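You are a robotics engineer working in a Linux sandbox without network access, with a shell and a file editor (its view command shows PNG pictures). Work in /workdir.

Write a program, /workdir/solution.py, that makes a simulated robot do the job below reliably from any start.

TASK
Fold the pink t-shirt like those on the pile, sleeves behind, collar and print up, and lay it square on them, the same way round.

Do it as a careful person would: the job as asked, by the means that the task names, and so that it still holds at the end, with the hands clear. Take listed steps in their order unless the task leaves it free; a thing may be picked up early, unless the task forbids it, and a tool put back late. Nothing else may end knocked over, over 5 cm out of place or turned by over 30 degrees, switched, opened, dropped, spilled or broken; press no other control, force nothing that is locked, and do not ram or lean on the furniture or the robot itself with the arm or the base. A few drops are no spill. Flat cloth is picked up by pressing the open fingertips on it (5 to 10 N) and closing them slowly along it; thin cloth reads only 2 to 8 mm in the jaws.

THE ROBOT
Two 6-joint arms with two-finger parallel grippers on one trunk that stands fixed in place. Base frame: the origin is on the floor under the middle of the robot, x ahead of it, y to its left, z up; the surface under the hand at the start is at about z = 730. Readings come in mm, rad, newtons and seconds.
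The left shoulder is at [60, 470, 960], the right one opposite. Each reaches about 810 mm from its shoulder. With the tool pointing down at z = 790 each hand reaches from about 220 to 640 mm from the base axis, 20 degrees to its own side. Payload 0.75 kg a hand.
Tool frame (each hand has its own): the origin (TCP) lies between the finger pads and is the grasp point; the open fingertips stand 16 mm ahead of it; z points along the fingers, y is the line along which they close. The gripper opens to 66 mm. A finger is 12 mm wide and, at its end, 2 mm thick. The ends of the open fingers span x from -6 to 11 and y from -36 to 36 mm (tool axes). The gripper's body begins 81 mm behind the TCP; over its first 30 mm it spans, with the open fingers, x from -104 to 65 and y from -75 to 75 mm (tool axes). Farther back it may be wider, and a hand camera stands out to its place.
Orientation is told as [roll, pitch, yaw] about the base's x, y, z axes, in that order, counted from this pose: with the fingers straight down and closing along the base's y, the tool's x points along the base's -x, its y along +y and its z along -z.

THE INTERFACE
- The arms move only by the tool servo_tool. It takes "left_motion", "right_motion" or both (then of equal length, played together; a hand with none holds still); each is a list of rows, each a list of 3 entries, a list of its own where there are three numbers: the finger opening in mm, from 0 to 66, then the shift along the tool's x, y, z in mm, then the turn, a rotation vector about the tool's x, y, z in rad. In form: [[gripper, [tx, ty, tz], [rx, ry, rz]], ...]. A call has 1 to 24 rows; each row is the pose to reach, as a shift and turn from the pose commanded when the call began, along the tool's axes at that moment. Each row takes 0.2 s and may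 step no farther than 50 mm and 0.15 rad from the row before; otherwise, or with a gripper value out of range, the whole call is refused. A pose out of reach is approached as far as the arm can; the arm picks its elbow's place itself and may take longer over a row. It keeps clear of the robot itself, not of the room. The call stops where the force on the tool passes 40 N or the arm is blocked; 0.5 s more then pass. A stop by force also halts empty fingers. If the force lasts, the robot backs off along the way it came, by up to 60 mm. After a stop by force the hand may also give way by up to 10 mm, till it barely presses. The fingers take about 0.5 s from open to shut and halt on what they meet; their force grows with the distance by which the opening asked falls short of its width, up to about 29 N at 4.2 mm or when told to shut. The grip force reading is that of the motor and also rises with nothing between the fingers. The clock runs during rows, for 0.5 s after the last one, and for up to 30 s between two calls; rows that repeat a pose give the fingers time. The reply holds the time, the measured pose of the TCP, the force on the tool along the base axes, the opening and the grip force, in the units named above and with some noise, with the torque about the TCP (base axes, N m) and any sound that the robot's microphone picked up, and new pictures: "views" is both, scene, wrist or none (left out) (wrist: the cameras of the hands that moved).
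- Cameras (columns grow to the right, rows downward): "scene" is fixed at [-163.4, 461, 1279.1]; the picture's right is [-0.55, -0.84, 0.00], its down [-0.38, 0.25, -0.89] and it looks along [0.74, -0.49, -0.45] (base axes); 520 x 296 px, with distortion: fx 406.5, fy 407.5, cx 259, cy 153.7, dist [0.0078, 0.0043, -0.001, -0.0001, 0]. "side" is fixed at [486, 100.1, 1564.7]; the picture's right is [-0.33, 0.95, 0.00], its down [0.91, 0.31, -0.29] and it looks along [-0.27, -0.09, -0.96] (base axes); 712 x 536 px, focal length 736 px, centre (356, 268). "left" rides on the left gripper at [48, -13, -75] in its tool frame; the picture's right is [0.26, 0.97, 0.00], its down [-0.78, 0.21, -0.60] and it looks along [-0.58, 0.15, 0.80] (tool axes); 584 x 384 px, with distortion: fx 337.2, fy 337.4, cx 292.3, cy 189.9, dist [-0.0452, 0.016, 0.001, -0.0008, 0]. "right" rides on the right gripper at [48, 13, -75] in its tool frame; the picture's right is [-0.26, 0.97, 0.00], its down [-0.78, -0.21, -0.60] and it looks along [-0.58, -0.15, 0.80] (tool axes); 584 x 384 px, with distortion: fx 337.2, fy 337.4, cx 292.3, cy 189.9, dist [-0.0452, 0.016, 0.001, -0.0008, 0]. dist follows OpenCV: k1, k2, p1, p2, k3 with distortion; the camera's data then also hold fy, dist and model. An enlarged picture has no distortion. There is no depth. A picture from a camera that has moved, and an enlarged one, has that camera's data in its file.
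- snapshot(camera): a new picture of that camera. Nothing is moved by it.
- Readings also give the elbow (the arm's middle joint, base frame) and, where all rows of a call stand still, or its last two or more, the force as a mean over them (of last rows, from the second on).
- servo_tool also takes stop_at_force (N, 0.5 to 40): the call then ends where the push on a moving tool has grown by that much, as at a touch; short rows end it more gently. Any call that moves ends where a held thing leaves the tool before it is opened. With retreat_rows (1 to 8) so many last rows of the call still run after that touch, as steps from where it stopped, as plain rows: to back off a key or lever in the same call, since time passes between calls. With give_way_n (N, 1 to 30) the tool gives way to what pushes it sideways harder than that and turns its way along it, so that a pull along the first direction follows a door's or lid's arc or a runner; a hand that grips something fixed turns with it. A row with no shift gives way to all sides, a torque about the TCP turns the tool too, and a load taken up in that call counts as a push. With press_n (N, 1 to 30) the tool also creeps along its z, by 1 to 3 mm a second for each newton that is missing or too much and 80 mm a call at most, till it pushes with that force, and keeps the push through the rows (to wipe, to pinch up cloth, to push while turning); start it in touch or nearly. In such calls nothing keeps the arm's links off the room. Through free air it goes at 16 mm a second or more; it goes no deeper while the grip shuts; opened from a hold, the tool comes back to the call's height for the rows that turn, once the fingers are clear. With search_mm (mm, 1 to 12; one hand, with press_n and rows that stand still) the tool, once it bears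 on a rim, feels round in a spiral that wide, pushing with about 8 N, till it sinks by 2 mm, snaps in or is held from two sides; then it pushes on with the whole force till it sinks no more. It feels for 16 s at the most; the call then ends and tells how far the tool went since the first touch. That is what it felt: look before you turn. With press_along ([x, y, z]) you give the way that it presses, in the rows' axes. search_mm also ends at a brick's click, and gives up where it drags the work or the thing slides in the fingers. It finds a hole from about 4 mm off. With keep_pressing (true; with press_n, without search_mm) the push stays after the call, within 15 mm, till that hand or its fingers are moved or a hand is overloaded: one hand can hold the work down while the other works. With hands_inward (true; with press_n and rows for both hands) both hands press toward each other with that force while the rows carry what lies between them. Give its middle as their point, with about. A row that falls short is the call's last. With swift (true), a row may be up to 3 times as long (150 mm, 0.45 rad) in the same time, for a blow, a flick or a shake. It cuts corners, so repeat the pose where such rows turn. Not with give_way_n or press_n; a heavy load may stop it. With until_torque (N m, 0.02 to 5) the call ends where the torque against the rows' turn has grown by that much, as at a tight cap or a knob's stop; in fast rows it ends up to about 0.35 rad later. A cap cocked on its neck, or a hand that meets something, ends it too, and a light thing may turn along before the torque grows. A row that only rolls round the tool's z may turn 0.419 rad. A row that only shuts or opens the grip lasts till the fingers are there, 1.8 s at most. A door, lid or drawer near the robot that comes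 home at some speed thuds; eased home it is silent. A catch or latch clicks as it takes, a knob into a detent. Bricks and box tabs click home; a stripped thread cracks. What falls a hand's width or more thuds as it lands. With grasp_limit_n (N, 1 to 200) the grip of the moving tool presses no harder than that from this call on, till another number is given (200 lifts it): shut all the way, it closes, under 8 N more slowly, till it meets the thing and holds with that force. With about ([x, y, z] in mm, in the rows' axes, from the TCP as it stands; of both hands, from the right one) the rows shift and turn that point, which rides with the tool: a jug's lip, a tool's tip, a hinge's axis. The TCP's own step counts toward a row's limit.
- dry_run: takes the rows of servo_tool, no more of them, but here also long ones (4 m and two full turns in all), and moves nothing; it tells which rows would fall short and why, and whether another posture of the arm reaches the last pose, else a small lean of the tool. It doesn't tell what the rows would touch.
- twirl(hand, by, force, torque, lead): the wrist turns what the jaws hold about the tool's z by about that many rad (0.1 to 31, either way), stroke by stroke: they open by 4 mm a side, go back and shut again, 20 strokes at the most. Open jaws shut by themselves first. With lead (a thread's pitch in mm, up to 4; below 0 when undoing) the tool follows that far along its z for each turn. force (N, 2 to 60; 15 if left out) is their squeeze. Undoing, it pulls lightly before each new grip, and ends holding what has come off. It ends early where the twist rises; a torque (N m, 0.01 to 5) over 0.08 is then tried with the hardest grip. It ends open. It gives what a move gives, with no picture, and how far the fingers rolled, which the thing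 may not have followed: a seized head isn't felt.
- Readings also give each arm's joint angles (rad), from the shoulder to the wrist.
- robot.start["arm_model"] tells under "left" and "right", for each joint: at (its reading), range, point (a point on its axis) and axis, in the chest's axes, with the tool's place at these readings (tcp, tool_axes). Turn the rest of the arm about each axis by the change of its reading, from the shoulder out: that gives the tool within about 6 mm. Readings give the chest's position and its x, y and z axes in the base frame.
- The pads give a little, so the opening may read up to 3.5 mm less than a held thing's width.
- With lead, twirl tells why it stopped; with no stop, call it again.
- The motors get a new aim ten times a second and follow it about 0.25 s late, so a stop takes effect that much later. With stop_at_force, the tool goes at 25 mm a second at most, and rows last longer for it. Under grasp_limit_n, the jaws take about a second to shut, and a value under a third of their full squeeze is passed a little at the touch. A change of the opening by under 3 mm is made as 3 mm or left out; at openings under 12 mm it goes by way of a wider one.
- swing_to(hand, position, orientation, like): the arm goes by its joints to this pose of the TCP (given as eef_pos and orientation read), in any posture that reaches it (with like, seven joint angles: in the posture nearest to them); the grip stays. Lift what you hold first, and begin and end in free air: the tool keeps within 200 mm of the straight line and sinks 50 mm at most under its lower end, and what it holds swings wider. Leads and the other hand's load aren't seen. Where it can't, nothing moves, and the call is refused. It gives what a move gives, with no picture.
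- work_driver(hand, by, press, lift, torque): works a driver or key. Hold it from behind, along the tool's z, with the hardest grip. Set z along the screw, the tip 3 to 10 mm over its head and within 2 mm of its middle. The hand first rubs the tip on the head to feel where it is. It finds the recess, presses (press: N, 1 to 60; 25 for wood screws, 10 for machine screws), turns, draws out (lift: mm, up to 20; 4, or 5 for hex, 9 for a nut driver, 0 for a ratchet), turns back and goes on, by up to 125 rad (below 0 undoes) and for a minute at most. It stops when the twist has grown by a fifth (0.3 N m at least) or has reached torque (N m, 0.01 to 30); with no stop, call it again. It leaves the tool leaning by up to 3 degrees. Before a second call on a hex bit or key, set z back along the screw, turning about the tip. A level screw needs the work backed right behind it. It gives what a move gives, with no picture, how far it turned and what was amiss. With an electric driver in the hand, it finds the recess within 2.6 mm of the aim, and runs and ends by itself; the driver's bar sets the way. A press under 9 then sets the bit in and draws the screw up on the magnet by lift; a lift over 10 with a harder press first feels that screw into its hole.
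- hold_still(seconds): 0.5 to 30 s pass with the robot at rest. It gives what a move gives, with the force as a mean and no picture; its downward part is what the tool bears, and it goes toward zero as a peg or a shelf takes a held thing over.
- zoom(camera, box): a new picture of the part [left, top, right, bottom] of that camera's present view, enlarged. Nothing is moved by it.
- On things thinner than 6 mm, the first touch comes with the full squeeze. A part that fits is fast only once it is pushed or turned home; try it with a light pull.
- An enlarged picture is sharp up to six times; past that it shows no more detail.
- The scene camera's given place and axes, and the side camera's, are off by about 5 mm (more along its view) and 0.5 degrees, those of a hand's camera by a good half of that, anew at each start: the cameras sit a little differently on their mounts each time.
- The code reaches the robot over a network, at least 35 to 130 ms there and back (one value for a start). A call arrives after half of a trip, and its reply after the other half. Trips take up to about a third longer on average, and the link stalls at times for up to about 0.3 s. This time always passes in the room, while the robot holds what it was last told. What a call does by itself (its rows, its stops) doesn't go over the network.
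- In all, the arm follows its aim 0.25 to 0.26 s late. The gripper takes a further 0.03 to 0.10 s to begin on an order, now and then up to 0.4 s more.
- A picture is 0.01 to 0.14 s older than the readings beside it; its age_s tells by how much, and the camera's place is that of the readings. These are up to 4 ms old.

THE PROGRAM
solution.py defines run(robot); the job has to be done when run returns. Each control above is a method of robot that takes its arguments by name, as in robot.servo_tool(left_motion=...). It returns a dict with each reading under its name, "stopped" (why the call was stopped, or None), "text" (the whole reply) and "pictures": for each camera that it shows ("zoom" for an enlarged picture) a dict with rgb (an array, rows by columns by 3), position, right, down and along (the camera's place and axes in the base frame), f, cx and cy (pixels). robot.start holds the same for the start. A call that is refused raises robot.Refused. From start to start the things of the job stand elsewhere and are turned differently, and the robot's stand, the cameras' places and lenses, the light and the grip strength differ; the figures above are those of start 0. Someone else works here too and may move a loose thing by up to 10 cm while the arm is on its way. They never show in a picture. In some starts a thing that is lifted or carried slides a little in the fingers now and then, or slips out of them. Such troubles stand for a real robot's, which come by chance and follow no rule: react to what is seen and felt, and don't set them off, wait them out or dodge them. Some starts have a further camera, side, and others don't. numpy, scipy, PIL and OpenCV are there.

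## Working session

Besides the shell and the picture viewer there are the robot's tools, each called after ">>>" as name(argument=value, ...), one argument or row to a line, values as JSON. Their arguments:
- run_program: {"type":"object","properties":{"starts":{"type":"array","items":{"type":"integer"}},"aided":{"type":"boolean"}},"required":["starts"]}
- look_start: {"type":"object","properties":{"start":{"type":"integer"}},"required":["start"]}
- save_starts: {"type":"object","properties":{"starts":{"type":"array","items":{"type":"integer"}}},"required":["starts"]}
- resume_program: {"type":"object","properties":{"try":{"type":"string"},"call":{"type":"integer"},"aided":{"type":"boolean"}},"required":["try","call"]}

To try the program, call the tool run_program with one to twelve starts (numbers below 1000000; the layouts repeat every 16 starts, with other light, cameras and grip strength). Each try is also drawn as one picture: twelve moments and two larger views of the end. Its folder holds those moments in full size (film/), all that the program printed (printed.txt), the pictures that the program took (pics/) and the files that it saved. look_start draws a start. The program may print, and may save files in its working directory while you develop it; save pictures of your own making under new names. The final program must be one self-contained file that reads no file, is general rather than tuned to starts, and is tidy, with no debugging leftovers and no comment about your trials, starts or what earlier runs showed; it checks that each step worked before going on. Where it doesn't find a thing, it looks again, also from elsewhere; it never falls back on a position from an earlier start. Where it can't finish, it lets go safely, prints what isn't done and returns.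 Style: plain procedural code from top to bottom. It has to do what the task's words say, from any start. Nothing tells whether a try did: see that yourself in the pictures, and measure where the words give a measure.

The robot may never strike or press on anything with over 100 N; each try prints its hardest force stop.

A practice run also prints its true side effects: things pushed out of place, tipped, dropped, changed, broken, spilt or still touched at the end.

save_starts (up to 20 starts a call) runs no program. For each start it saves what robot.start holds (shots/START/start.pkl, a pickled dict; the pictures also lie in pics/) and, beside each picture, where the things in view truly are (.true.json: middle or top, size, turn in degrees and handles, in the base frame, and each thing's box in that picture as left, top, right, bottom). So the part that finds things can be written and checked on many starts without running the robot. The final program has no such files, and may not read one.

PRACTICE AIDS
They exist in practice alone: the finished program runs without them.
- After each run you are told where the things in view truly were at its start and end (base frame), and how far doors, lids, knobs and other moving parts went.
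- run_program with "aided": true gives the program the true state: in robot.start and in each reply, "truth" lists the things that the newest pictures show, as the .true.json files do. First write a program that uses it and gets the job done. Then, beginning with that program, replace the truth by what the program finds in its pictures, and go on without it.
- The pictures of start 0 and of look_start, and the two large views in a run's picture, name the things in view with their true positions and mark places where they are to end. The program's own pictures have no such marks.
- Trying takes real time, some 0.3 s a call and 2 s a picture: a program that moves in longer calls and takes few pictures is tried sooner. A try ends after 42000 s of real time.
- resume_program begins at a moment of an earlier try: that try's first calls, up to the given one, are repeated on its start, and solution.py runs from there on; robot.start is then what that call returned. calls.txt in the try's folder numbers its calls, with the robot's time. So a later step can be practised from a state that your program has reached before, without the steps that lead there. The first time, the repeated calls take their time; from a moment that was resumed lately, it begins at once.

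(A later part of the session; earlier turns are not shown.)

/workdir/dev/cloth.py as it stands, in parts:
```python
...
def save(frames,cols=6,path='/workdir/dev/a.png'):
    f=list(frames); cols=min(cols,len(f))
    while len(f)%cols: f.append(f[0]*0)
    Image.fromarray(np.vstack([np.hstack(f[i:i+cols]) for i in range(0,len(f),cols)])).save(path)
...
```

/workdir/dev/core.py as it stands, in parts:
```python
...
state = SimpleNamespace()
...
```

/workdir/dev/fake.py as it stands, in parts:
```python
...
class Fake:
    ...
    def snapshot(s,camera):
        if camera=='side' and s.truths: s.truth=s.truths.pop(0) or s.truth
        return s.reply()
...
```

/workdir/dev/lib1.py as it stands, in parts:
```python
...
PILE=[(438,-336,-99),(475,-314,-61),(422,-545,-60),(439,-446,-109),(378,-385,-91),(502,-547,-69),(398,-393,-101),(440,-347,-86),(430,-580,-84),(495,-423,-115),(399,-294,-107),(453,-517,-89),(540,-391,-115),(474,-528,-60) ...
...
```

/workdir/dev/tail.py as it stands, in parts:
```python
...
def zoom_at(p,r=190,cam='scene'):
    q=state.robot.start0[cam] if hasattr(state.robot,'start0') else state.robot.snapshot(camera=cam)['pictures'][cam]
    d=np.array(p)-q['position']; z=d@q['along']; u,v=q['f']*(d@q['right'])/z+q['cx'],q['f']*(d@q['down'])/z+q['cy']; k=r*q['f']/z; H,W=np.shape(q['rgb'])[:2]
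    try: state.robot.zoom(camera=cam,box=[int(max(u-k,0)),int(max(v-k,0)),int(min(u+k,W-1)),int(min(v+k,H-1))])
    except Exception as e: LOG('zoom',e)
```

```bash
cd /workdir/dev; sed -n 335,515p core.py; cat st0.py; sed -n 90,102p /workdir/runs/014_start0/calls.txt | cut -c1-200
```

```text
    rgb = cv2.undistort(np.array(picture["rgb"], np.uint8), lens, np.array(picture.get("dist", [0] * 5), float))
    rgb = cv2.GaussianBlur(rgb.astype(np.float32), (0, 0), 0.8) + 4
    red, yellow, light = np.log(rgb[..., 0] / rgb[..., 1]), np.log(rgb[..., 1] / rgb[..., 2]), rgb.max(2)
    white = np.percentile(light, 90)
    grey = (np.hypot(red, yellow) < 0.16) & (light > 0.7 * white)
    if grey.mean() > 0.02:
        red, yellow = red - np.median(red[grey]), yellow - np.median(yellow[grey])
    hidden = light < 0.42 * white
    colours = {"pink": (red - 1.3 * np.maximum(yellow - 0.04, 0) > 0.13) & (yellow > -0.1) & ~hidden,
               "green": (red < -0.1) & (abs(yellow - 0.04) < 0.12) & ~hidden}
    view = SimpleNamespace(camera=camera, lens=lens, colours=colours, hidden=hidden, position=np.array(picture["position"], float),
                           axes=np.array([picture["right"], picture["down"], picture["along"]], float).T)
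    if camera in HANDS:
        view.tip, view.tool = reading(camera)
        view.joints = arm(camera, view.tip, view.tool)
    return view


def take_views(cameras):
    views = []
    for camera in cameras:
        state.reply = {**state.reply, **state.robot.snapshot(camera=camera)}
        views.append(describe(camera, state.reply["pictures"][camera]))
    return views


def camera_place(view, errors):
    errors = errors[view.camera]
    axes = view.axes @ turned(errors[3:6])
    if view.camera not in HANDS:
        return view.position + errors[:3], axes
    shift, turn = misreading(view.joints, view.tip, errors)
    return view.tip + shift + turn @ (view.position + view.tool @ errors[:3] - view.tip), turn @ axes


def edge_rays(view, colour):
    """Rays, in the camera's axes, through the free edges of the large patches of a colour."""
    mask = cv2.morphologyEx(view.colours[colour].astype(np.uint8), cv2.MORPH_CLOSE, np.ones((3, 3), np.uint8))
    contours = [c[:, 0] for c in cv2.findContours(mask, cv2.RETR_EXTERNAL, cv2.CHAIN_APPROX_NONE)[0] if cv2.contourArea(c) > 300]
    pixels = np.vstack(contours + [np.zeros((0, 2), int)])
    solid = ndimage.binary_opening(view.hidden, np.ones((7, 7)))
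    unsure = ndimage.binary_dilation(solid, np.ones((9, 9)), border_value=1)
    pixels = pixels[~unsure[pixels[:, 1], pixels[:, 0]]][::5]
    return np.c_[pixels, np.ones(len(pixels))] @ np.linalg.inv(view.lens).T


def landing(view, rays, height, errors):
    """Where rays meet the level of the cloth, and how uncertain that is."""
    position, axes = camera_place(view, errors)
    rays = rays @ axes.T
    drop = np.maximum(-rays[:, 2], 0.05)
    depth = (position[2] - TABLE - height) / drop
    slant = np.hypot(rays[:, 0], rays[:, 1]) / drop
    return position[:2] + rays[:, :2] * depth[:, None], 1 + depth / view.lens[0, 0] * (1 + slant) / 2 + min(height, 6) * slant / 2


def evidence(views, colour, height):
    """A map of the table: above 0 where the colour is seen, below 0 where something else is."""
    total = np.zeros(GRID.shape[:2], np.float32)
    for view in views:
        position, axes = camera_place(view, state.errors)
        offset = above(GRID, height) - position
        pixel = offset @ axes @ view.lens.T
        pixel = np.where(pixel[..., 2:] > 1, pixel[..., :2] / np.maximum(pixel[..., 2:], 1), -9).astype(np.float32)
        votes = np.where(view.hidden, 0, 2.0 * view.colours[colour] - 1).astype(np.float32)
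        total += cv2.remap(votes, pixel, None, cv2.INTER_LINEAR) * offset[..., 2] ** 2 / (offset ** 2).sum(-1)
    return total


def zones(shirt, points, margin):
    """Which points lie on the plain cloth, on the print, and in a band round the shirt."""
    distance = outside(shirt, points)
    from_print = np.linalg.norm(points - spot(shirt, PRINT_U), axis=-1) - PRINT_RADIUS
    return (distance < -margin) & (from_print > margin), from_print < -margin, (distance > margin) & (distance < margin + 35)


def search(views, colour, shirt, spread):
    """The place and heading, within spread of the shirt's, at which its shape fits best."""
    seen = np.clip(evidence(views, colour, shirt.height), -1, 1)
    seen = cv2.copyMakeBorder(seen, 64, 64, 64, 64, cv2.BORDER_CONSTANT)
    points = np.stack(np.meshgrid(*[np.arange(-64, 65) * CELL] * 2, indexing="ij"), -1)
    best = (-np.inf, shirt)
    for heading in shirt.heading + np.arange(-spread, spread + 1, 3):
        cloth, _, band = zones(shirt._replace(x=0, y=0, heading=heading), points, 0)
        score = cv2.matchTemplate(seen, cloth.astype(np.float32) - band.astype(np.float32), cv2.TM_CCORR)
        x, y = GRID[np.unravel_index(score.argmax(), score.shape)]
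        if score.max() > best[0]:
            best = (score.max(), shirt._replace(x=x, y=y, heading=wrapped(heading)))
    return best[1]


def refine(views, colour, shirt):
    """Fit the shirt's place and heading, and the folds of the pink one, to the edges in the views."""
    points, noise = map(np.concatenate, zip(*[landing(view, edge_rays(view, colour), shirt.height, state.errors) for view in views]))
    names = ["x", "y", "heading"]
    if colour == "pink":
        names += ["width", "taper"] * (shirt.folds > 0) + ["start"] * int(shirt.start > 0)
    begin = values = np.array([getattr(shirt, name) for name in names], float)

    def misfit(values):
        return np.r_[outside(shirt._replace(**dict(zip(names, values))), points) / noise, (values - begin) / 30]

    for scale in (5, 2, 1):
        values = optimize.least_squares(misfit, values, loss="cauchy", f_scale=scale, max_nfev=25).x
    return shirt._replace(**dict(zip(names, values)))


def agreement(views, colour, shirt, margin=12):
    """The share of the shirt that is in view, and the share of it and round it that looks wrong."""
    seen = evidence(views, colour, shirt.height)
    cloth, _, band = zones(shirt, GRID, margin)
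    wrong = (cloth & (seen < -0.2)).sum() + (band & (seen > 0.2)).sum()
    in_view = (cloth & (abs(seen) > 0.2)).sum()
    return in_view / max(cloth.sum(), 1), wrong / (in_view + 50)


def view_pose(hand, point, yaw, height, tilt):
    """A pose from which the hand's camera sees the point between the fingertips."""
    tilts, rolls = (grid.ravel() for grid in np.meshgrid(np.arange(-40, 41, 5), np.arange(-40, 41, 5)))
    tools = Rotation.from_euler("ZYX", np.c_[np.full(len(tilts), yaw), -tilts, rolls], degrees=True).as_matrix() @ DOWNWARD
    sight = tools @ [-0.38, 0.14 * HANDS[hand], 0.91]
    tips = point + sight * ((height + 90) / np.minimum(sight[:, 2], -0.3))[:, None] - tools @ [48, -13 * HANDS[hand], -91]
    best = np.argmin(strain(hand, tips, tools) ** 2 + ((tilts - tilt) / 20) ** 2 + (rolls / 20) ** 2)
    return tips[best], tools[best]


def look_at(points, height, turn, tilt=-12):
    """Move the hands to where their cameras see these points, and take pictures."""
    goals = {hand: view_pose(hand, point, -HANDS[hand] * (90 - turn), height, tilt) for hand, point in points.items()}
    if len(goals) == 2:
        crowding = max(310 - (goals["left"][0][1] - goals["right"][0][1]), 0)
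        goals = {hand: (tip + [0, HANDS[hand] * crowding / 2, 0], tool) for hand, (tip, tool) in goals.items()}
    move(goals, OPEN)
    return take_views(points)


def calibrate(views, shirt):
    """Fit the errors of the cameras and arms, and the flat shirt's place, to its outline in all views."""
    likely = {camera: np.r_[CAMERA_ERRORS, ARM_ERRORS] if camera in HANDS else 1.5 * CAMERA_ERRORS for camera in state.errors}
    cuts = np.cumsum([3] + [len(sizes) for sizes in likely.values()])
    rays = [edge_rays(view, "pink")[::2] for view in views]

    def unpack(values):
        place, *parts = np.split(values, cuts[:-1])
        moved = shirt._replace(x=shirt.x + 30 * place[0], y=shirt.y + 30 * place[1], heading=shirt.heading + 5 * place[2])
        return moved, {camera: part * sizes for (camera, sizes), part in zip(likely.items(), parts)}

    def misfit(values, scale):
        moved, errors = unpack(values)
        points, noise = map(np.concatenate, zip(*[landing(view, ray, shirt.height, errors) for view, ray in zip(views, rays)]))
        miss = outside(moved, points) / noise / scale
        return np.r_[np.sign(miss) * np.sqrt(np.log1p(miss ** 2)) * min(scale, 2), values]

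    values = np.zeros(cuts[-1])
    for scale in (15, 5, 2, 1):
        values = optimize.least_squares(misfit, values, args=(scale,), max_nfev=12, ftol=1e-3).x
    shirt, state.errors = unpack(values)
    return shirt


def survey():
    """Find the flat shirt; looking at it from several sides also tells how the arms misread."""
    views = take_views(state.errors)
    for _ in range(3):
        shirt = search(views, "pink", FLAT, 45)
        centre = np.clip((shirt.x, shirt.y), (350, -200), (550, 250))
        views = []
        for turn, height, tilt, shift in ((100, 330, -8, 100), (45, 360, -5, 60), (-10, 340, -12, 60)):
            views += look_at({hand: above(centre + (0, side * shift), 0) for hand, side in HANDS.items()}, height, turn, tilt)
        views += take_views(["scene"])
        shirt = calibrate(views, search(views, "pink", shirt, 12))
        shares = [agreement([view], "pink", shirt, 8) for view in views if view.camera in HANDS]
        if agreement(views, "pink", shirt)[0] > 0.7 and max(wrong for _, wrong in shares) < 0.06:
            return shirt
        state.errors = {camera: 0 * errors for camera, errors in state.errors.items()}
    raise Trouble("the pink t-shirt wasn't found lying flat")


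def find(colour, expected, hands=tuple(HANDS), spread=30, tolerance=0.1, turn=0):
    """Look for a shirt of one of the expected shapes, from elsewhere too if need be."""
    shirt = expected[0]
ERR={'left': [-0.23878, 0.69555, -0.11169, -0.00256, -0.00013, -0.00056, 1.68846, -3.03731, -1.08564, -0.00868, -0.0012, -0.00854, 0.06414, 0.00033, -0.01831], 'right': [1.9969, -2.16119, 1.32421, -0.00419, -0.00451, -0.00284, -0.33657, -0.92374, -1.14173, -0.0022, -0.00662, -0.00865, 0.03396, -0.02867, -0.01008], 'scene': [-1.09362, 3.19604, -0.43559, -0.0023, -0.00463, -0.00618]}
FLAT0=Shirt(447,94,-9,0,89,0,-50,2)
STRIP=Shirt(428,74,5,2,94,-1,-50,10)
PILE=Shirt(269,-168,0,2,89,0,225,34)
HOME=Shirt(333,-311,-10,2,89,0,225,34)

90 93.8 s servo_tool
91 95.0 s servo_tool
92 96.2 s servo_tool
93 99.1 s servo_tool
94 100.3 s servo_tool
95 102.6 s servo_tool
96 102.7 s snapshot
97 102.8 s snapshot
98 105.5 s servo_tool
99 105.5 s snapshot
100 105.6 s snapshot
101 105.7 s snapshot
102 106.9 s servo_tool
```

>>> resume_program(
  try="014_start0",
  call=97,
  aided=true,
)

```text
start 0: the program ran to its end; ended at 131 s after 14 calls; force stops 0; side effects: shirt pile was pushed out of place; shirt is still touched; picture: runs/015_start0/film.png
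truly, at the start (base frame, mm): stencilled pink t-shirt middle [451.0, 90.0, 732.0], its own corners (two of the hem, then the upper outer ends) [[248.0, 291.0, 732.0], [196.0, -38.0, 732.0], [525.0, -177.0, 733.0], [604.0, 321.0, 733.0]], the middle of its top edge [651.0, 58.0, 732.0], 100% lying open
truly, at the end (base frame, mm): stencilled pink t-shirt middle [398.0, 66.0, 803.0], its own corners (two of the hem, then the upper outer ends) [[319.0, 136.0, 732.0], [319.0, 19.0, 731.0], [381.0, 41.0, 736.0], [362.0, 76.0, 731.0]], the middle of its top edge [503.0, 60.0, 732.0], 26% lying open; folded green t-shirt middle [375.0, -171.0, 761.0], turned -89.0 degrees; folded yellow t-shirt middle [386.0, -167.0, 740.0], turned -91.0 degrees
L 15 {}
ERR TypeError("'function' object is not subscriptable")
t 131.3
```

```bash
cd /workdir/dev; python - <<'E'
s=open('tail.py').read()
s=s.replace("q=state.robot.start0[cam] if hasattr(state.robot,'start0') else state.robot.snapshot(camera=cam)['pictures'][cam]","q=state.robot.snapshot(camera=cam)['pictures'][cam]")
open('tail.py','w').write(s)
E
cat core.py tail.py st0.py x1.py > ../solution.py; cat ../runs/015_start0/log.txt | cut -c1-220 | tail -22
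```

```text
129.5     . 3  l[395,145,753]w4.3/29F[3,-3,-4] r[409,2,751]w6.3/27F[5,7,-4]
129.5 pinch ({l[397,139],r[409,5]},50,4.40,10) -> None
131.3     . 6  l[395,140,892]w4.3/29F[5,-2,-1] r[407,4,890]w6.3/26F[6,6,-2]
Traceback (most recent call last):
  File "solution.py", line 842, in run
    try: (resumed if 'resumed' in globals() else _run)(Spy(robot))
         ~~~~~~~~~~~~~~~~~~~~~~~~~~~~~~~~~~~~~~~~~~~~~^^^^^^^^^^^^
  File "solution.py", line 877, in resumed
    carry([(b,20,h),(b,160,h)],30,5); carry([(b,160,h),(b,320,h)],30,10); carry([(b,320,h),op(135,285)],30,15)
    ~~~~~^^^^^^^^^^^^^^^^^^^^^^^^^^^
  File "solution.py", line 874, in carry
    {hand: leaned(tool_axes(heading - s * 90, 30 + ROLL_IN), heading, lean) for hand, s in HANDS.items()}); peek()
                                                                                                            ~~~~^^
  File "solution.py", line 864, in peek
    c=(pose('left')[0]+pose('right')[0])/2; zoom_at(c-[0,0,min(120,c[2]-790)]); take_views(HANDS); side('peek')
                                            ~~~~~~~^^^^^^^^^^^^^^^^^^^^^^^^^^^
  File "solution.py", line 853, in zoom_at
    q=state.robot.start0[cam] if hasattr(state.robot,'start0') else state.robot.snapshot(camera=cam)['pictures'][cam]
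      ~~~~~~~~~~~~~~~~~~^^^^^
TypeError: 'function' object is not subscriptable
131.3 ERRORS {'left': [-0.23878, 0.69555, -0.11169, -0.00256, -0.00013, -0.00056, 1.68846, -3.03731, -1.08564, -0.00868, -0.0012, -0.00854, 0.06414, 0.00033, -0.01831], 'right': [1.9969, -2.16119, 1.32421, -0.00419, -0.0
131.3 errors [0,1,0,0,0,0,2,-3,-1,0,0,0,4,0,-1] [2,-2,1,0,0,0,0,-1,-1,0,0,0,2,-2,-1] [-1,3,0,0,0,0]
```

>>> resume_program(
  try="014_start0",
  call=97,
  aided=true,
)

```text
start 0: the program ran to its end; ended at 148 s after 46 calls; force stops 0; side effects: shirt pile was pushed out of place; picture: runs/016_start0/film.png
truly, at the start (base frame, mm): stencilled pink t-shirt middle [451.0, 90.0, 732.0], its own corners (two of the hem, then the upper outer ends) [[248.0, 291.0, 732.0], [196.0, -38.0, 732.0], [525.0, -177.0, 733.0], [604.0, 321.0, 733.0]], the middle of its top edge [651.0, 58.0, 732.0], 100% lying open
truly, at the end (base frame, mm): stencilled pink t-shirt middle [356.0, -175.0, 789.0], its own corners (two of the hem, then the upper outer ends) [[396.0, -106.0, 773.0], [444.0, -245.0, 773.0], [391.0, -187.0, 785.0], [403.0, -151.0, 776.0]], the middle of its top edge [478.0, -187.0, 773.0], 31% lying open; shut orange tin middle [308.0, -608.0, 740.0], turned -110.0 degrees; shut purple tin middle [250.0, -670.0, 740.0], turned -78.0 degrees; shut green tin middle [357.0, -675.0, 740.0], turned -85.0 degrees; folded green t-shirt middle [375.0, -171.0, 761.0], turned -89.0 degrees; folded yellow t-shirt middle [386.0, -167.0, 740.0], turned -91.0 degrees
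L 15 {}
t 147.7
```

```bash
cd /workdir/dev; cat ../runs/016_start0/log.txt | cut -c1-200 | head -40; ls ../runs/016_start0/pics; cat mont.py
```

```text
105.7     . 10  l[402,133,811]w50.2/0F[1,-1,3] r[407,8,806]w49.5/0F[-6,-5,2]
106.9     . 3  l[398,137,765]w50.2/0F[1,-2,2] r[407,8,765]w49.5/0F[-5,-4,1]
107.8     . 2  l[395,139,748]w50.2/0F[1,-1,2] r[411,6,750]w49.5/0F[-3,-2,2]
109.0     . 3 P l[395,139,740]w50.2/0F[-1,0,4] r[412,7,743]w49.5/0F[-3,-2,4]
110.2     . 3 P l[396,139,740]w49.8/0F[-3,2,10] r[413,8,742]w49.5/1F[-4,-4,9]
119.7     . 11 P l[401,137,740]w4.0/29F[0,1,10] r[417,10,742]w5.9/26F[0,0,8]
121.3     . 4 P l[397,138,740]w49.8/0F[0,-2,7] r[417,10,742]w5.9/26F[1,0,9]
122.5     . 3 P l[398,137,740]w50.2/0F[0,1,8] r[417,10,742]w5.9/26F[0,0,9]
127.2     . 11 P l[402,138,740]w4.6/23F[0,0,12] r[417,10,742]w5.9/27F[0,1,9]
128.4     . 3  l[394,143,754]w4.6/23F[4,-4,-4] r[411,4,753]w5.9/26F[6,6,-3]
128.4 pinch ({l[397,139],r[409,5]},50,4.40,10) -> None
130.2     . 6  l[395,140,892]w4.3/23F[4,-4,-3] r[408,5,891]w5.9/26F[6,5,-3]
130.2   TRUE peek [[318,139,732],[320,21,731],[378,63,745],[358,74,733],[504,59,732]] [400,66,805] 909
130.2   TRUE green [375,-171,761] -89.0
130.2 lean ['[-44,-8,0,-87]', '[45,1,0,98]']
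132.6     . 7  l[396,145,1043]w4.3/23F[2,-3,-4] r[408,-1,1044]w5.9/26F[1,2,-4]
132.6   TRUE peek [[366,132,865],[404,3,846],[382,55,896],[367,95,879],[432,52,833]] [400,65,952] 1060
132.6   TRUE green [375,-171,761] -89.0
132.6 lean ['[-44,-11,0,-89]', '[45,-3,0,98]']
135.7     . 10  l[520,-97,1069]w4.3/22F[-8,7,-1] r[514,-235,1063]w5.6/26F[-5,0,-3]
135.7   TRUE peek [[497,-110,890],[508,-226,864],[480,-178,918],[475,-135,908],[527,-176,854]] [511,-173,974] 1084
135.7   TRUE green [375,-171,761] -89.0
135.7 lean ['[-60,-21,0,-99]', '[47,-12,0,96]']
138.2     . 7  l[432,-102,950]w4.3/23F[6,-6,-2] r[437,-241,963]w5.6/26F[5,1,-1]
138.2   TRUE peek [[408,-117,773],[453,-244,773],[420,-197,807],[406,-164,787],[495,-210,756]] [434,-185,864] 976
138.2   TRUE green [375,-171,761] -89.0
138.2 lean ['[-46,-16,0,-98]', '[46,-16,0,98]']
141.6     . 11  l[284,-102,808]w4.3/23F[0,0,2] r[290,-233,797]w5.6/26F[2,-1,1]
141.6   TRUE peek [[396,-106,774],[443,-245,773],[390,-187,786],[402,-152,778],[478,-187,773]] [355,-175,790] 823
141.6   TRUE green [375,-171,761] -89.0
141.6 lean ['[-33,-15,0,-102]', '[32,-11,0,100]']
141.6   TRUE held [[396,-106,774],[443,-245,773],[390,-187,786],[402,-152,778],[478,-187,773]] [354,-175,790] 823
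141.6   TRUE green [375,-171,761] -89.0
143.2     . 2  l[284,-102,807]w24.4/0F[-1,2,1] r[288,-234,796]w23.8/0F[0,-1,2]
144.6     . 4  l[275,-80,856]w24.4/0F[2,-6,-3] r[278,-252,856]w23.8/0F[2,2,-3]
144.6 let_go ({l1,r-1}) -> None
147.7     . 12  l[326,329,1017]w24.4/0F[0,0,-3] r[296,-469,1017]w23.8/0F[-3,1,-3]
147.7   TRUE packet [[396,-106,773],[444,-245,773],[391,-187,785],[403,-151,776],[478,-187,773]] [356,-175,789] 819
147.7   TRUE green [375,-171,761] -89.0
147.7 ERRORS {'left': [-0.23878, 0.69555, -0.11169, -0.00256, -0.00013, -0.00056, 1.68846, -3.03731, -1.08564, -0.00868, -0.0012, -0.00854, 0.06414, 0.00033, -0.01831], 'right': [1.9969, -2.16119, 1.3
113_side.json
113_side.png
128_scene.json
128_scene.png
129_zoom.json
129_zoom.png
130_left.json
130_left.png
131_right.json
131_right.png
132_side.json
132_side.png
134_scene.json
134_scene.png
135_zoom.json
135_zoom.png
136_left.json
136_left.png
137_right.json
137_right.png
138_side.json
138_side.png
140_scene.json
140_scene.png
141_zoom.json
141_zoom.png
142_left.json
142_left.png
143_right.json
143_right.png
144_side.json
144_side.png
146_scene.json
146_scene.png
147_zoom.json
147_zoom.png
148_left.json
148_left.png
149_right.json
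149_right.png
150_side.json
150_side.png
152_scene.json
152_scene.png
153_zoom.json
153_zoom.png
154_left.json
154_left.png
155_right.json
155_right.png
156_side.json
156_side.png
157_side.json
157_side.png
158_scene.json
158_scene.png
162_side.json
162_side.png
import sys,glob,os,numpy as np,cv2
from PIL import Image
# mont.py run cols width [filters...]
run=sys.argv[1]; cols=int(sys.argv[2]); W=int(sys.argv[3]); flt=sys.argv[4:]
d=glob.glob(f'/workdir/runs/{run}*')[0]
fs=sorted(glob.glob(d+'/pics/*.png'))
def ok(f):
    b=os.path.basename(f)[:-4]; n=int(b.split('_')[0]); names=[x for x in flt if x[0].isalpha()]; rs=[x for x in flt if x[0].isdigit()]
    a=not names or any(b.endswith(x) for x in names)
    c=not rs or any(int(r.split('-')[0])<=n<=int(r.split('-')[-1]) for r in rs)
    return a and c and (n>0 or rs)
fs=[f for f in fs if ok(f)]
H=int(W*0.7); ims=[]
for f in fs:
    im=np.array(Image.open(f).convert('RGB')); s=min(W/im.shape[1],H/im.shape[0])
    im=cv2.resize(im,None,fx=s,fy=s,interpolation=cv2.INTER_AREA if s<1 else cv2.INTER_CUBIC)[:H,:W]
    c=np.zeros((H,W,3),np.uint8); c[:im.shape[0],:im.shape[1]]=im
    cv2.putText(c,os.path.basename(f)[:-4],(3,14),0,0.5,(255,255,0),1); ims.append(c)
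while len(ims)%cols: ims.append(np.zeros((H,W,3),np.uint8))
Image.fromarray(np.vstack([np.hstack(ims[i:i+cols]) for i in range(0,len(ims),cols)])).save('/workdir/dev/a.png')
print(len(fs))
```

```bash
cd /workdir/dev; rm -f a.png; python - <<'E'
import glob,numpy as np,cv2
from PIL import Image
d='/workdir/runs/016_start0/pics/'
rows=[]
for a,b in ((129,132),(135,138),(141,144),(147,150),(153,162)):
    z=np.array(Image.open(d+'%d_zoom.png'%a).convert('RGB')); z=cv2.resize(z,(380,380))
    s=np.array(Image.open(d+'%d_side.png'%b).convert('RGB'))
    s=cv2.resize(s[130:510,60:440],(380,380))
    rows.append(np.vstack([z,s]))
Image.fromarray(np.hstack(rows)).save('a.png')
E
```

```text
(no output)
```

View /workdir/dev/a.png

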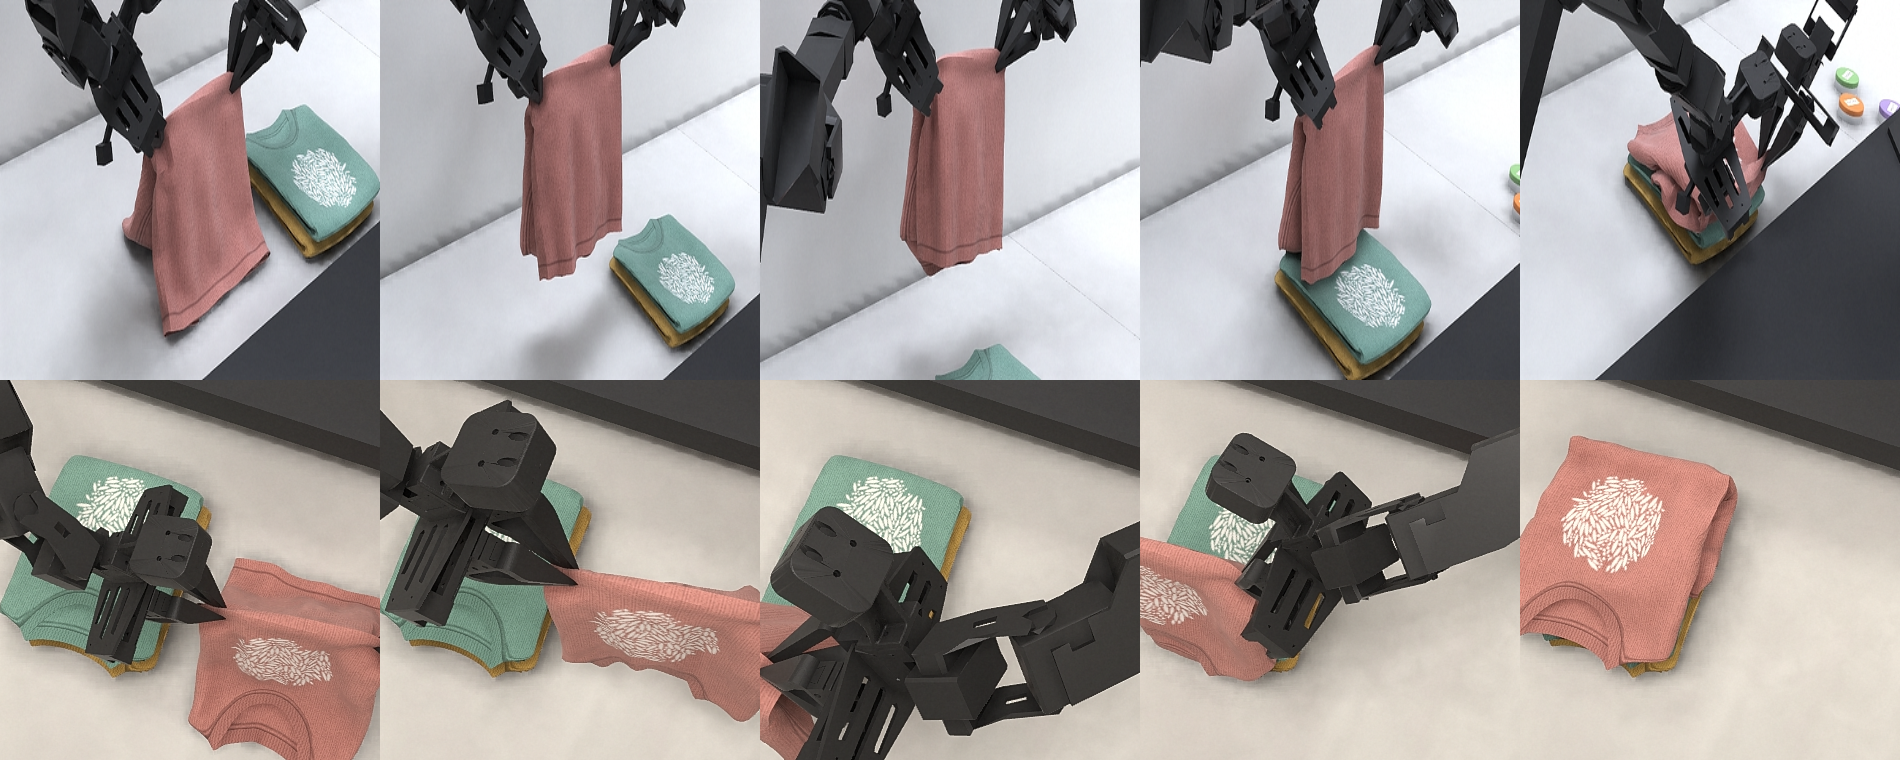

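```bash
cd /workdir/dev; cat geo.py; python geo.py 014; grep -h "TRUE" ../runs/014_start0/log.txt | cut -c1-170
```

```text
import re,glob,json,sys,numpy as np
from core import *
# v of: hem L, hem R, sleeve R, sleeve L, neck relative to fitted middle; fitted width
for d in sorted(glob.glob(f'../runs/{sys.argv[1]}_*'),key=lambda d:int(d.split('start')[1])):
    L=open(d+'/log.txt').read().split('\n'); out=[]
    for i,l in enumerate(L):
        m=re.match(r' *[\d.]+ (fold_side|slide_shirt|lay_on_pile) .*-> S\(([^)]*)\)',l)
        if not m: continue
        S=Shirt(*map(float,m[2].split(',')))
        if not S.folds: continue
        w=L[i+1].split(); C=np.array(json.loads(w[3]),float)
        if m[1]=='lay_on_pile':
            if 'green' not in L[i+2]: continue
            g=L[i+2].split(); S=placed(S,np.array(json.loads(g[3])[:2],float),float(g[4])+90)
        u,v=on_shirt(S,C[:,:2]); out.append('w%3.0f/%2.0f h%3.0f,%4.0f s%3.0f,%3.0f n%3.0f z%d'%(S.width,S.taper,v[0],v[1],v[3],v[2],v[4],int(w[5])-730))
    print(d.split('start')[1].ljust(3),' | '.join(out))
0   w 83/-6 h 70,-167 s-33,-256 n -2 z29 | w 95/-6 h 63, -45 s-36, 45 n -1 z28 | w 94/-1 h 45, -40 s-43, 37 n-11 z26 | w 89/44 h 44, -94 s 14,-18 n-20 z79
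1   w 78/ 2 h 22,-174 s-35,-257 n-13 z27 | w 90/-1 h 33, -42 s-52, 44 n -6 z27 | w 88/ 4 h 15, -37 s-55, 38 n-11 z28 | w 87/33 h 79, -58 s-12,  5 n-41 z79
2   
3   w 74/-1 h 24,-173 s-24,-264 n-19 z23 | w 87/-3 h 28, -33 s-22, 44 n -7 z29 | w 88/-2 h 16, -31 s-20, 45 n -6 z28 | w 92/14 h 35, -30 s  4, 31 n-16 z82
4   w 75/-0 h 29,-172 s-50,-258 n-13 z27 | w 81/-8 h 28, -37 s-72, 27 n -1 z30 | w 79/-1 h 13, -31 s-78, 19 n -9 z28 | w 75/43 h 50,-106 s-21, 31 n-39 z90
5   w 76/-11 h 48,-171 s-54,-258 n-19 z27 | w 89/-5 h 45, -42 s-60, 36 n  2 z30 | w 92/-5 h 42, -45 s-60, 37 n -1 z27 | w 96/13 h 32, -51 s-13, -2 n-14 z81
6   w 87/-5 h 55,-174 s 43,-259 n-11 z26 | w 94/-2 h 53, -38 s 48, -4 n -5 z32 | w 92/ 8 h 38, -18 s 45, -7 n-12 z32 | w 93/36 h 54, -29 s 21,  4 n-35 z80
7   w 76/ 2 h 22,-171 s-39,-259 n-13 z27 | w 87/ 1 h 34, -34 s-36, 43 n -7 z32 | w 90/-0 h 38, -35 s-32, 44 n -7 z28 | w 90/23 h 31, -62 s-10, 21 n-11 z86
8   w 80/-3 h 53,-170 s-53,-258 n-15 z26 | w 92/-4 h 51, -46 s-55, 44 n  1 z28 | w 90/ 1 h 37, -33 s-51, 48 n  5 z27 | w 87/35 h 53, -74 s -7, -1 n-42 z91
9   w 82/-0 h 26,-175 s-47,-258 n -7 z20 | w 91/-1 h 32, -41 s-41, 54 n  3 z22 | w 91/ 1 h 33, -31 s-37, 57 n  6 z22 | w 91/38 h 59, -74 s 10, 15 n-21 z82
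12  w 70/-2 h 24,-171 s-58,-257 n-17 z24 | w 78/-3 h  6, -21 s-77, 23 n  9 z29 | w 78/-1 h -0,  -9 s-76, 20 n  8 z25 | w 72/47 h 43, -56 s-32,  9 n-18 z95
14  w 76/-3 h 40,-169 s-39,-254 n -9 z26 | w 88/-5 h 42, -42 s-46, 36 n 12 z32 | w 89/-6 h 39, -40 s-45, 37 n 12 z30 | w 85/24 h 36, -72 s-19, 20 n-21 z78
  7.2   TRUE survey [[248,291,732],[196,-38,732],[525,-177,733],[604,321,733],[651,58,732]] [451,90,732] 739
  7.2   TRUE green [438,-336,761] -99.0
 10.5   TRUE find_pile [[248,291,732],[196,-38,732],[525,-177,733],[604,321,733],[651,58,732]] [451,90,732] 739
 10.5   TRUE green [438,-336,761] -99.0
 25.7   TRUE slide_shirt [[214,-126,732],[546,-143,732],[648,198,732],[145,220,731],[400,297,732]] [391,95,732] 738
 25.7   TRUE green [438,-336,761] -99.0
 46.3   TRUE fold_side [[295,-126,732],[532,-141,732],[639,200,732],[416,207,731],[390,297,732]] [411,96,736] 759
 46.3   TRUE green [438,-336,761] -99.0
 73.1   TRUE fold_side [[303,-127,732],[410,-136,732],[338,202,735],[419,208,731],[389,294,732]] [377,96,738] 758
 73.1   TRUE green [438,-336,761] -99.0
 88.7   TRUE slide_shirt [[199,99,732],[204,14,732],[527,120,735],[541,41,731],[624,80,732]] [427,68,737] 756
 88.7   TRUE green [438,-336,761] -99.0
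102.6   TRUE draw_pile [[199,99,732],[204,14,732],[527,120,735],[541,41,731],[624,80,732]] [427,68,737] 756
102.6   TRUE green [375,-171,761] -89.0
139.6   TRUE held [[414,-126,778],[431,-265,772],[406,-188,777],[412,-156,772],[478,-189,774]] [356,-181,784] 810
139.6   TRUE green [375,-171,761] -89.0
149.3   TRUE lay_on_pile [[415,-126,777],[431,-264,771],[406,-188,777],[412,-156,773],[479,-189,774]] [357,-181,784] 809
149.3   TRUE green [375,-171,761] -89.0
152.2   TRUE packet [[415,-126,777],[431,-264,771],[406,-188,777],[412,-156,773],[479,-189,774]] [357,-181,784] 809
152.2   TRUE green [375,-171,761] -89.0
161.3   TRUE pat1 [[415,-125,777],[431,-264,771],[406,-188,777],[412,-156,773],[477,-187,774]] [356,-180,783] 808
161.3   TRUE green [375,-171,761] -89.0
172.0   TRUE patted [[417,-124,778],[431,-265,770],[406,-188,777],[415,-155,772],[478,-185,774]] [357,-180,782] 808
172.0   TRUE green [375,-171,761] -89.0
184.9   TRUE push_pile [[444,-294,778],[457,-434,769],[432,-357,777],[440,-324,772],[505,-355,775]] [383,-349,782] 807
184.9   TRUE green [401,-340,761] -89.0
195.2   TRUE push_pile [[444,-294,778],[457,-434,769],[432,-357,777],[440,-324,772],[505,-355,775]] [383,-349,782] 807
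195.2   TRUE green [401,-340,761] -89.0
205.2   TRUE push_pile [[444,-294,778],[457,-434,769],[432,-357,777],[440,-324,772],[505,-355,775]] [383,-349,782] 807
205.2   TRUE green [401,-340,761] -89.0
214.7   TRUE push_pile [[444,-294,778],[457,-434,769],[432,-357,777],[440,-324,772],[505,-355,775]] [383,-349,782] 807
214.7   TRUE green [401,-340,761] -89.0
```

```bash
cd /workdir/dev; for s in 0 3; do echo == $s; awk '/TRUE packet|TRUE patted/{f=1} f' ../runs/014_start$s/log.txt | grep -v "agreement\|search\|refine\|TRUE p\|TRUE held\|ERRORS" | sed 's/l\[[^ ]* //' | cut -c1-150 | tail -48; done
```

```text
== 0
177.6     . 18  r[344,-61,831]w65.7/0F[-6,-10,1]
178.8     . 3  r[331,-53,760]w65.7/0F[-6,-10,3]
179.8     . 2  r[332,-50,743]w65.7/0F[0,1,1]
180.7     . 2  r[325,-72,738]w65.7/1F[3,13,2]
183.5     . 11  r[396,-239,738]w65.7/0F[4,5,1]
184.9     . 4  r[393,-218,821]w65.7/0F[0,-2,-2]
184.9 push_pile (S(261,-176,2,2,89,44,226,64),[444,-330],-9.89) -> S(332,-334,2,2,89,44,226,64)
184.9   TRUE green [401,-340,761] -89.0
187.3     . 9  r[438,-249,1123]w65.7/0F[-8,-3,-6]
190.1     . 10  r[270,-358,833]w65.7/0F[1,0,3]
191.1     . 3  r[267,-357,771]w65.7/0F[1,1,0] None ["right hand out of reach, approached as far as the arm can: row 2 (row 2: the arm would meet the r
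191.9     . 1  r[267,-357,771]w65.7/0F[0,1,2] None ["right hand out of reach, approached as far as the arm can: row 1 (row 1: the arm would meet the r
192.7     . 2  r[267,-357,770]w65.7/0F[1,0,2] None ["right hand out of reach, approached as far as the arm can: row 1 (row 1: the arm would meet the r
193.4     . 1  r[267,-357,770]w65.7/0F[1,1,0] None ["right hand out of reach, approached as far as the arm can: row 1 (row 1: the arm would meet the r
195.2     . 5  r[261,-362,854]w65.7/0F[-1,-1,-3]
195.2 push_pile (S(294,-345,3,2,95,22,220,64),[444,-330],-9.89) -> S(294,-345,3,2,95,22,220,64)
195.2   TRUE green [401,-340,761] -89.0
197.6     . 9  r[400,-260,1118]w65.7/0F[-6,-3,-5]
200.2     . 9  r[268,-357,837]w65.7/0F[1,0,2]
201.2     . 3  r[266,-362,764]w65.7/0F[0,0,2] None ["right hand out of reach, approached as far as the arm can: row 2 (row 2: the arm would meet the r
202.0     . 1  r[266,-362,764]w65.7/0F[0,0,1] None ["right hand out of reach, approached as far as the arm can: row 1 (row 1: the arm would meet the r
202.8     . 2  r[266,-362,764]w65.7/0F[1,1,1] None ["right hand out of reach, approached as far as the arm can: row 1 (row 1: the arm would meet the r
203.5     . 1  r[266,-362,764]w65.7/0F[1,1,2] None ["right hand out of reach, approached as far as the arm can: row 1 (row 1: the arm would meet the r
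205.2     . 5  r[259,-368,847]w65.7/0F[-1,0,-4]
205.2 push_pile (S(292,-348,3,2,101,10,221,64),[444,-330],-9.89) -> S(292,-348,3,2,101,10,221,64)
205.2   TRUE green [401,-340,761] -89.0
207.7     . 9  r[400,-260,1120]w65.7/0F[-7,-3,-5]
210.4     . 10  r[266,-359,835]w65.7/0F[1,0,2]
211.5     . 3  r[265,-360,765]w65.7/0F[-1,0,1] None ["right hand out of reach, approached as far as the arm can: row 2 (row 2: the arm would meet the 
212.3     . 2  r[265,-360,764]w65.7/0F[-1,0,1] None ["right hand out of reach, approached as far as the arm can: row 1 (row 1: the arm would meet the 
213.1     . 1  r[265,-360,764]w65.7/0F[0,0,1] None ["right hand out of reach, approached as far as the arm can: row 1 (row 1: the arm would meet the r
214.7     . 5  r[258,-365,848]w65.7/0F[0,0,-4]
214.7 push_pile (S(292,-347,3,2,101,11,222,64),[444,-330],-9.89) -> S(292,-347,3,2,101,11,222,64)
214.7   TRUE green [401,-340,761] -89.0
217.2     . 9  r[398,-259,1119]w65.7/0F[-6,-3,-6]
Traceback (most recent call last):
  File "solution.py", line 842, in run
    try: _run(Spy(robot))
         ~~~~^^^^^^^^^^^^
  File "solution.py", line 791, in run
    put_pile_back(packet, "pink", home)
    ~~~~~~~~~~~~~^^^^^^^^^^^^^^^^^^^^^^
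  File "solution.py", line 817, in g
    r=f(*a,**k)
  File "solution.py", line 762, in put_pile_back
    raise Trouble("the pile isn't back in its place")
<run_path>.Trouble: the pile isn't back in its place
217.2 errors [0,1,0,0,0,0,2,-3,-1,-1,0,0,4,0,-1] [2,-2,1,0,0,0,-1,-1,-1,0,0,0,2,-2,-1] [-1,3,0,0,0,0]
== 3
164.4     . 19  r[356,-49,831]w66.1/0F[-5,-11,0]
165.6     . 3  r[345,-39,757]w66.1/0F[-7,-10,2]
166.5     . 2  r[347,-39,745]w66.1/0F[-2,-2,1]
167.5     . 2  r[341,-65,737]w65.8/0F[6,11,1]
171.4     . 17  r[415,-342,737]w66.1/0F[5,4,-3]
172.8     . 4  r[418,-321,824]w66.1/0F[0,-1,-3]
172.8 push_pile (S(258,-156,-4,2,92,14,230,64),[438,-441],-16.15) -> S(327,-426,-8,2,92,14,230,64)
172.8   TRUE green [382,-440,761] -98.0
175.3     . 9  r[429,-365,1121]w66.1/0F[-7,-1,-3]
178.0     . 10  r[251,-412,834]w66.1/0F[1,0,2]
179.3     . 3  r[243,-415,766]w66.1/0F[0,1,0] None ["right hand out of reach, approached as far as the arm can: row 2 (row 2: the arm would meet the r
180.1     . 1  r[243,-415,766]w66.1/0F[-2,1,0] None ["right hand out of reach, approached as far as the arm can: row 1 (row 1: the arm would meet the 
180.8     . 2  r[243,-415,766]w66.1/0F[-1,2,1] None ["right hand out of reach, approached as far as the arm can: row 1 (row 1: the arm would meet the 
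181.6     . 1  r[243,-415,766]w66.1/0F[-1,2,-1] None ["right hand out of reach, approached as far as the arm can: row 1 (row 1: the arm would meet the
183.2     . 5  r[238,-418,850]w66.1/0F[-1,1,-3]
183.2 push_pile (S(272,-420,-8,2,89,17,216,64),[438,-441],-16.15) -> S(272,-420,-8,2,89,17,216,64)
183.2   TRUE green [382,-440,761] -98.0
185.7     . 9  r[380,-356,1119]w66.1/0F[-5,-2,-5]
188.3     . 9  r[248,-408,833]w66.1/0F[2,0,3]
189.3     . 3  r[240,-413,767]w66.1/0F[1,1,1] None ["right hand out of reach, approached as far as the arm can: row 2 (row 2: the arm would meet the r
190.1     . 1  r[240,-413,767]w66.1/0F[2,1,2] None ["right hand out of reach, approached as far as the arm can: row 1 (row 1: the arm would meet the r
190.8     . 2  r[240,-413,766]w66.1/0F[1,1,0] None ["right hand out of reach, approached as far as the arm can: row 1 (row 1: the arm would meet the r
192.5     . 5  r[232,-417,850]w66.1/0F[0,-1,-3]
192.5 push_pile (S(270,-419,-8,2,89,17,218,64),[438,-441],-16.15) -> S(270,-419,-8,2,89,17,218,64)
192.5   TRUE green [382,-440,761] -98.0
195.0     . 9  r[376,-356,1118]w66.1/0F[-5,0,-4]
197.6     . 9  r[247,-409,836]w66.1/0F[2,-1,2]
198.7     . 3  r[243,-412,768]w66.1/0F[1,1,2] None ["right hand out of reach, approached as far as the arm can: row 2 (row 2: the arm would meet the r
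199.4     . 1  r[243,-412,767]w66.1/0F[1,1,2] None ["right hand out of reach, approached as far as the arm can: row 1 (row 1: the arm would meet the r
200.2     . 2  r[242,-412,767]w66.1/0F[1,2,1] None ["right hand out of reach, approached as far as the arm can: row 1 (row 1: the arm would meet the r
200.9     . 1  r[242,-412,767]w66.1/0F[1,1,0] None ["right hand out of reach, approached as far as the arm can: row 1 (row 1: the arm would meet the r
202.6     . 5  r[234,-415,851]w66.1/0F[-1,1,-3]
202.6 push_pile (S(269,-419,-8,2,88,19,219,64),[438,-441],-16.15) -> S(269,-419,-8,2,88,19,219,64)
202.6   TRUE green [382,-440,761] -98.0
205.1     . 9  r[375,-356,1116]w66.1/0F[-4,-1,-5]
Traceback (most recent call last):
  File "solution.py", line 842, in run
    try: _run(Spy(robot))
         ~~~~^^^^^^^^^^^^
  File "solution.py", line 791, in run
    put_pile_back(packet, "pink", home)
    ~~~~~~~~~~~~~^^^^^^^^^^^^^^^^^^^^^^
  File "solution.py", line 817, in g
    r=f(*a,**k)
  File "solution.py", line 762, in put_pile_back
    raise Trouble("the pile isn't back in its place")
<run_path>.Trouble: the pile isn't back in its place
205.1 errors [-2,2,0,0,0,0,0,1,-1,1,0,0,0,2,-2] [1,-1,0,0,0,0,1,2,0,0,0,-1,0,1,0] [-1,-2,-1,0,0,0]
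```

```bash
cd /workdir/dev; python - <<'E'
from lib1 import *
import numpy as np
print(PILE if not hasattr(PILE,'shape') else PILE.tolist())
E
grep -h "would meet" ../runs/014_start0/log.txt | head -2 | cut -c100-700; cat fk.py
```

```text
[(438, -336, -99), (475, -314, -61), (422, -545, -60), (439, -446, -109), (378, -385, -91), (502, -547, -69), (398, -393, -101), (440, -347, -86), (430, -580, -84), (495, -423, -115), (399, -294, -107), (453, -517, -89), (540, -391, -115), (474, -528, -60), (383, -454, -99), (434, -475, -78)]
 of reach, approached as far as the arm can: row 2 (row 2: the arm would meet the robot's body; short by 14.0 mm and 0.0 rad)"]
of reach, approached as far as the arm can: row 1 (row 1: the arm would meet the robot's body; short by 13.0 mm and 0.0 rad)"]
"""kinematic check of core.py with the vision replaced by the expected places"""
import sys,json,pickle,inspect,numpy as np,importlib
import core
from core import *
from lib1 import LAY,PILE
np.set_printoptions(precision=0,suppress=True,linewidth=200)
BODY=np.vstack([GRIPPER,[[0,0,0],[0,0,-180],[0,0,-216]]])
PUSH=core.push_pile
class Fake:
    class Refused(Exception): pass
    def __init__(s,i):
        s.start=pickle.load(open(f'/workdir/shots/{i}/start.pkl','rb')); s.t=0; s.log={}
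        s.c={h:[np.array(s.start[h+'_eef_pos'],float),Rotation.from_euler('xyz',s.start[h+'_orientation']).as_matrix()@DOWNWARD,66] for h in HANDS}
        s.track=[]
    def reply(s):
        r=dict(time_s=s.t,stopped=None,text='time_s',pictures={c:None for c in('left','right','side','scene')})
        for h,(p,R,g) in s.c.items():
            r.update({h+'_eef_pos':p.copy(),h+'_orientation':Rotation.from_matrix(R@DOWNWARD).as_euler('xyz'),h+'_grip_width':max(g,5),h+'_gripper_force':25,h+'_ft_force':[0,0,0]})
        return r
    def servo_tool(s,views=None,**k):
        names=[f.function for f in inspect.stack(0)][1:]; names=names[:names.index('run')][::-1]; tag='.'.join(names[:2])
        L=s.log.setdefault(tag,dict(t=0,left=0,right=0,gap=999,calls=0)); n=max(len(k.get(h+'_motion') or []) for h in HANDS); assert n<=24
        poses={}
        for h in s.c:
            rows=k.get(h+'_motion'); p,R,g=s.c[h]
            if not rows: poses[h]=[(p+16*R[:,2],R)]*n; continue
            a,b=np.zeros(3),Rotation.identity(); poses[h]=[]
            for g,t,w in rows:
                assert np.linalg.norm(t-a)<=50.01 and (b.inv()*Rotation.from_rotvec(w)).magnitude()<=.1501,(tag,t,a,w); a,b=np.array(t),Rotation.from_rotvec(w)
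                Q=R@b.as_matrix(); poses[h].append((p+R@a+16*Q[:,2],Q)); st=float(strain(h,*poses[h][-1]))
                if st>L[h]: L[h]=st; L[h+'at']=poses[h][-1][0]
            s.c[h]=[p+R@a,R@b.as_matrix(),g]
            if 'press_n' in k: p,R,g=s.c[h]; z=772 if 'draw' in tag else 733; p[2]=z-16*R[2,2]
        for (p,R),(q,Q) in zip(poses['left'],poses['right']):
            A,B=p+BODY@R.T,q+BODY@Q.T; L['gap']=min(L['gap'],np.linalg.norm(A[:,None]-B,axis=-1).min()); s.track.append((tag,p,R,q,Q))
        s.t+=.2*n+.6; L['t']+=.2*n+.6; L['calls']+=1; return s.reply()
def check(i,verbose=False):
    tr=[t for t in json.load(open(f'../shots/{i}/pics/000_side.true.json'))['things'] if 'pink' in t['name']][0]
    a,b=np.array(tr['own_corners'][0][:2]),np.array(tr['own_corners'][1][:2]); hd=heading_of(a-b)-90; c=(a+b)/2+225*direction(hd)
    flat=FLAT._replace(x=c[0],y=c[1],heading=hd); home=placed(FOLDED,np.array(PILE[i][:2],float),PILE[i][2]+90)
    core.take_views=lambda cams:[]
    first={'pink':[flat]*99,'green':[home]*2}
    core.search=lambda views,colour,shirt,spread:(flat if shirt is FLAT else shirt) if colour=='pink' else (home if shirt is FOLDED else shirt)
    core.calibrate=lambda v,s:s; core.refine=lambda v,c,s:s; core.agreement=lambda *a:(1,0)
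    core.max=lambda *a,**k:__builtins__.max(*a,**k) if len(a)>1 or k else __builtins__.max(list(a[0]) or [0])
    r=Fake(i); pushes=[]
    def pp(p,*a):
        q=PUSH(p,*a); pushes.append((middle_of(q).round().astype(int).tolist(),int(q.heading),int(np.degrees(np.arccos(-pose('right')[1][2,2]))))); return q
    core.push_pile=pp
    try: core.run(r)
    except Trouble as e: print('TROUBLE',e)
    print(i,'pushes',pushes,'t %.0f'%r.t,'calls',sum(L['calls'] for L in r.log.values()))
    for tag,L in r.log.items():
        if verbose or L['left']>6 or L['right']>6 or (L['gap']<45 and 'lay' not in tag): print('   ',tag,'t%.0f'%L['t'],'gap %.0f'%L['gap'],*[f"{h} {L[h]:.0f} {L[h+'at']}" for h in HANDS if L[h]>3])
    return r
if __name__=='__main__':
    for i in map(int,sys.argv[1:]): check(i,len(sys.argv)==2)
```

```bash
cd /workdir/dev; rm -f a.png; python mont.py 016_start0 4 470 left right 136-160
```

```text
8
```

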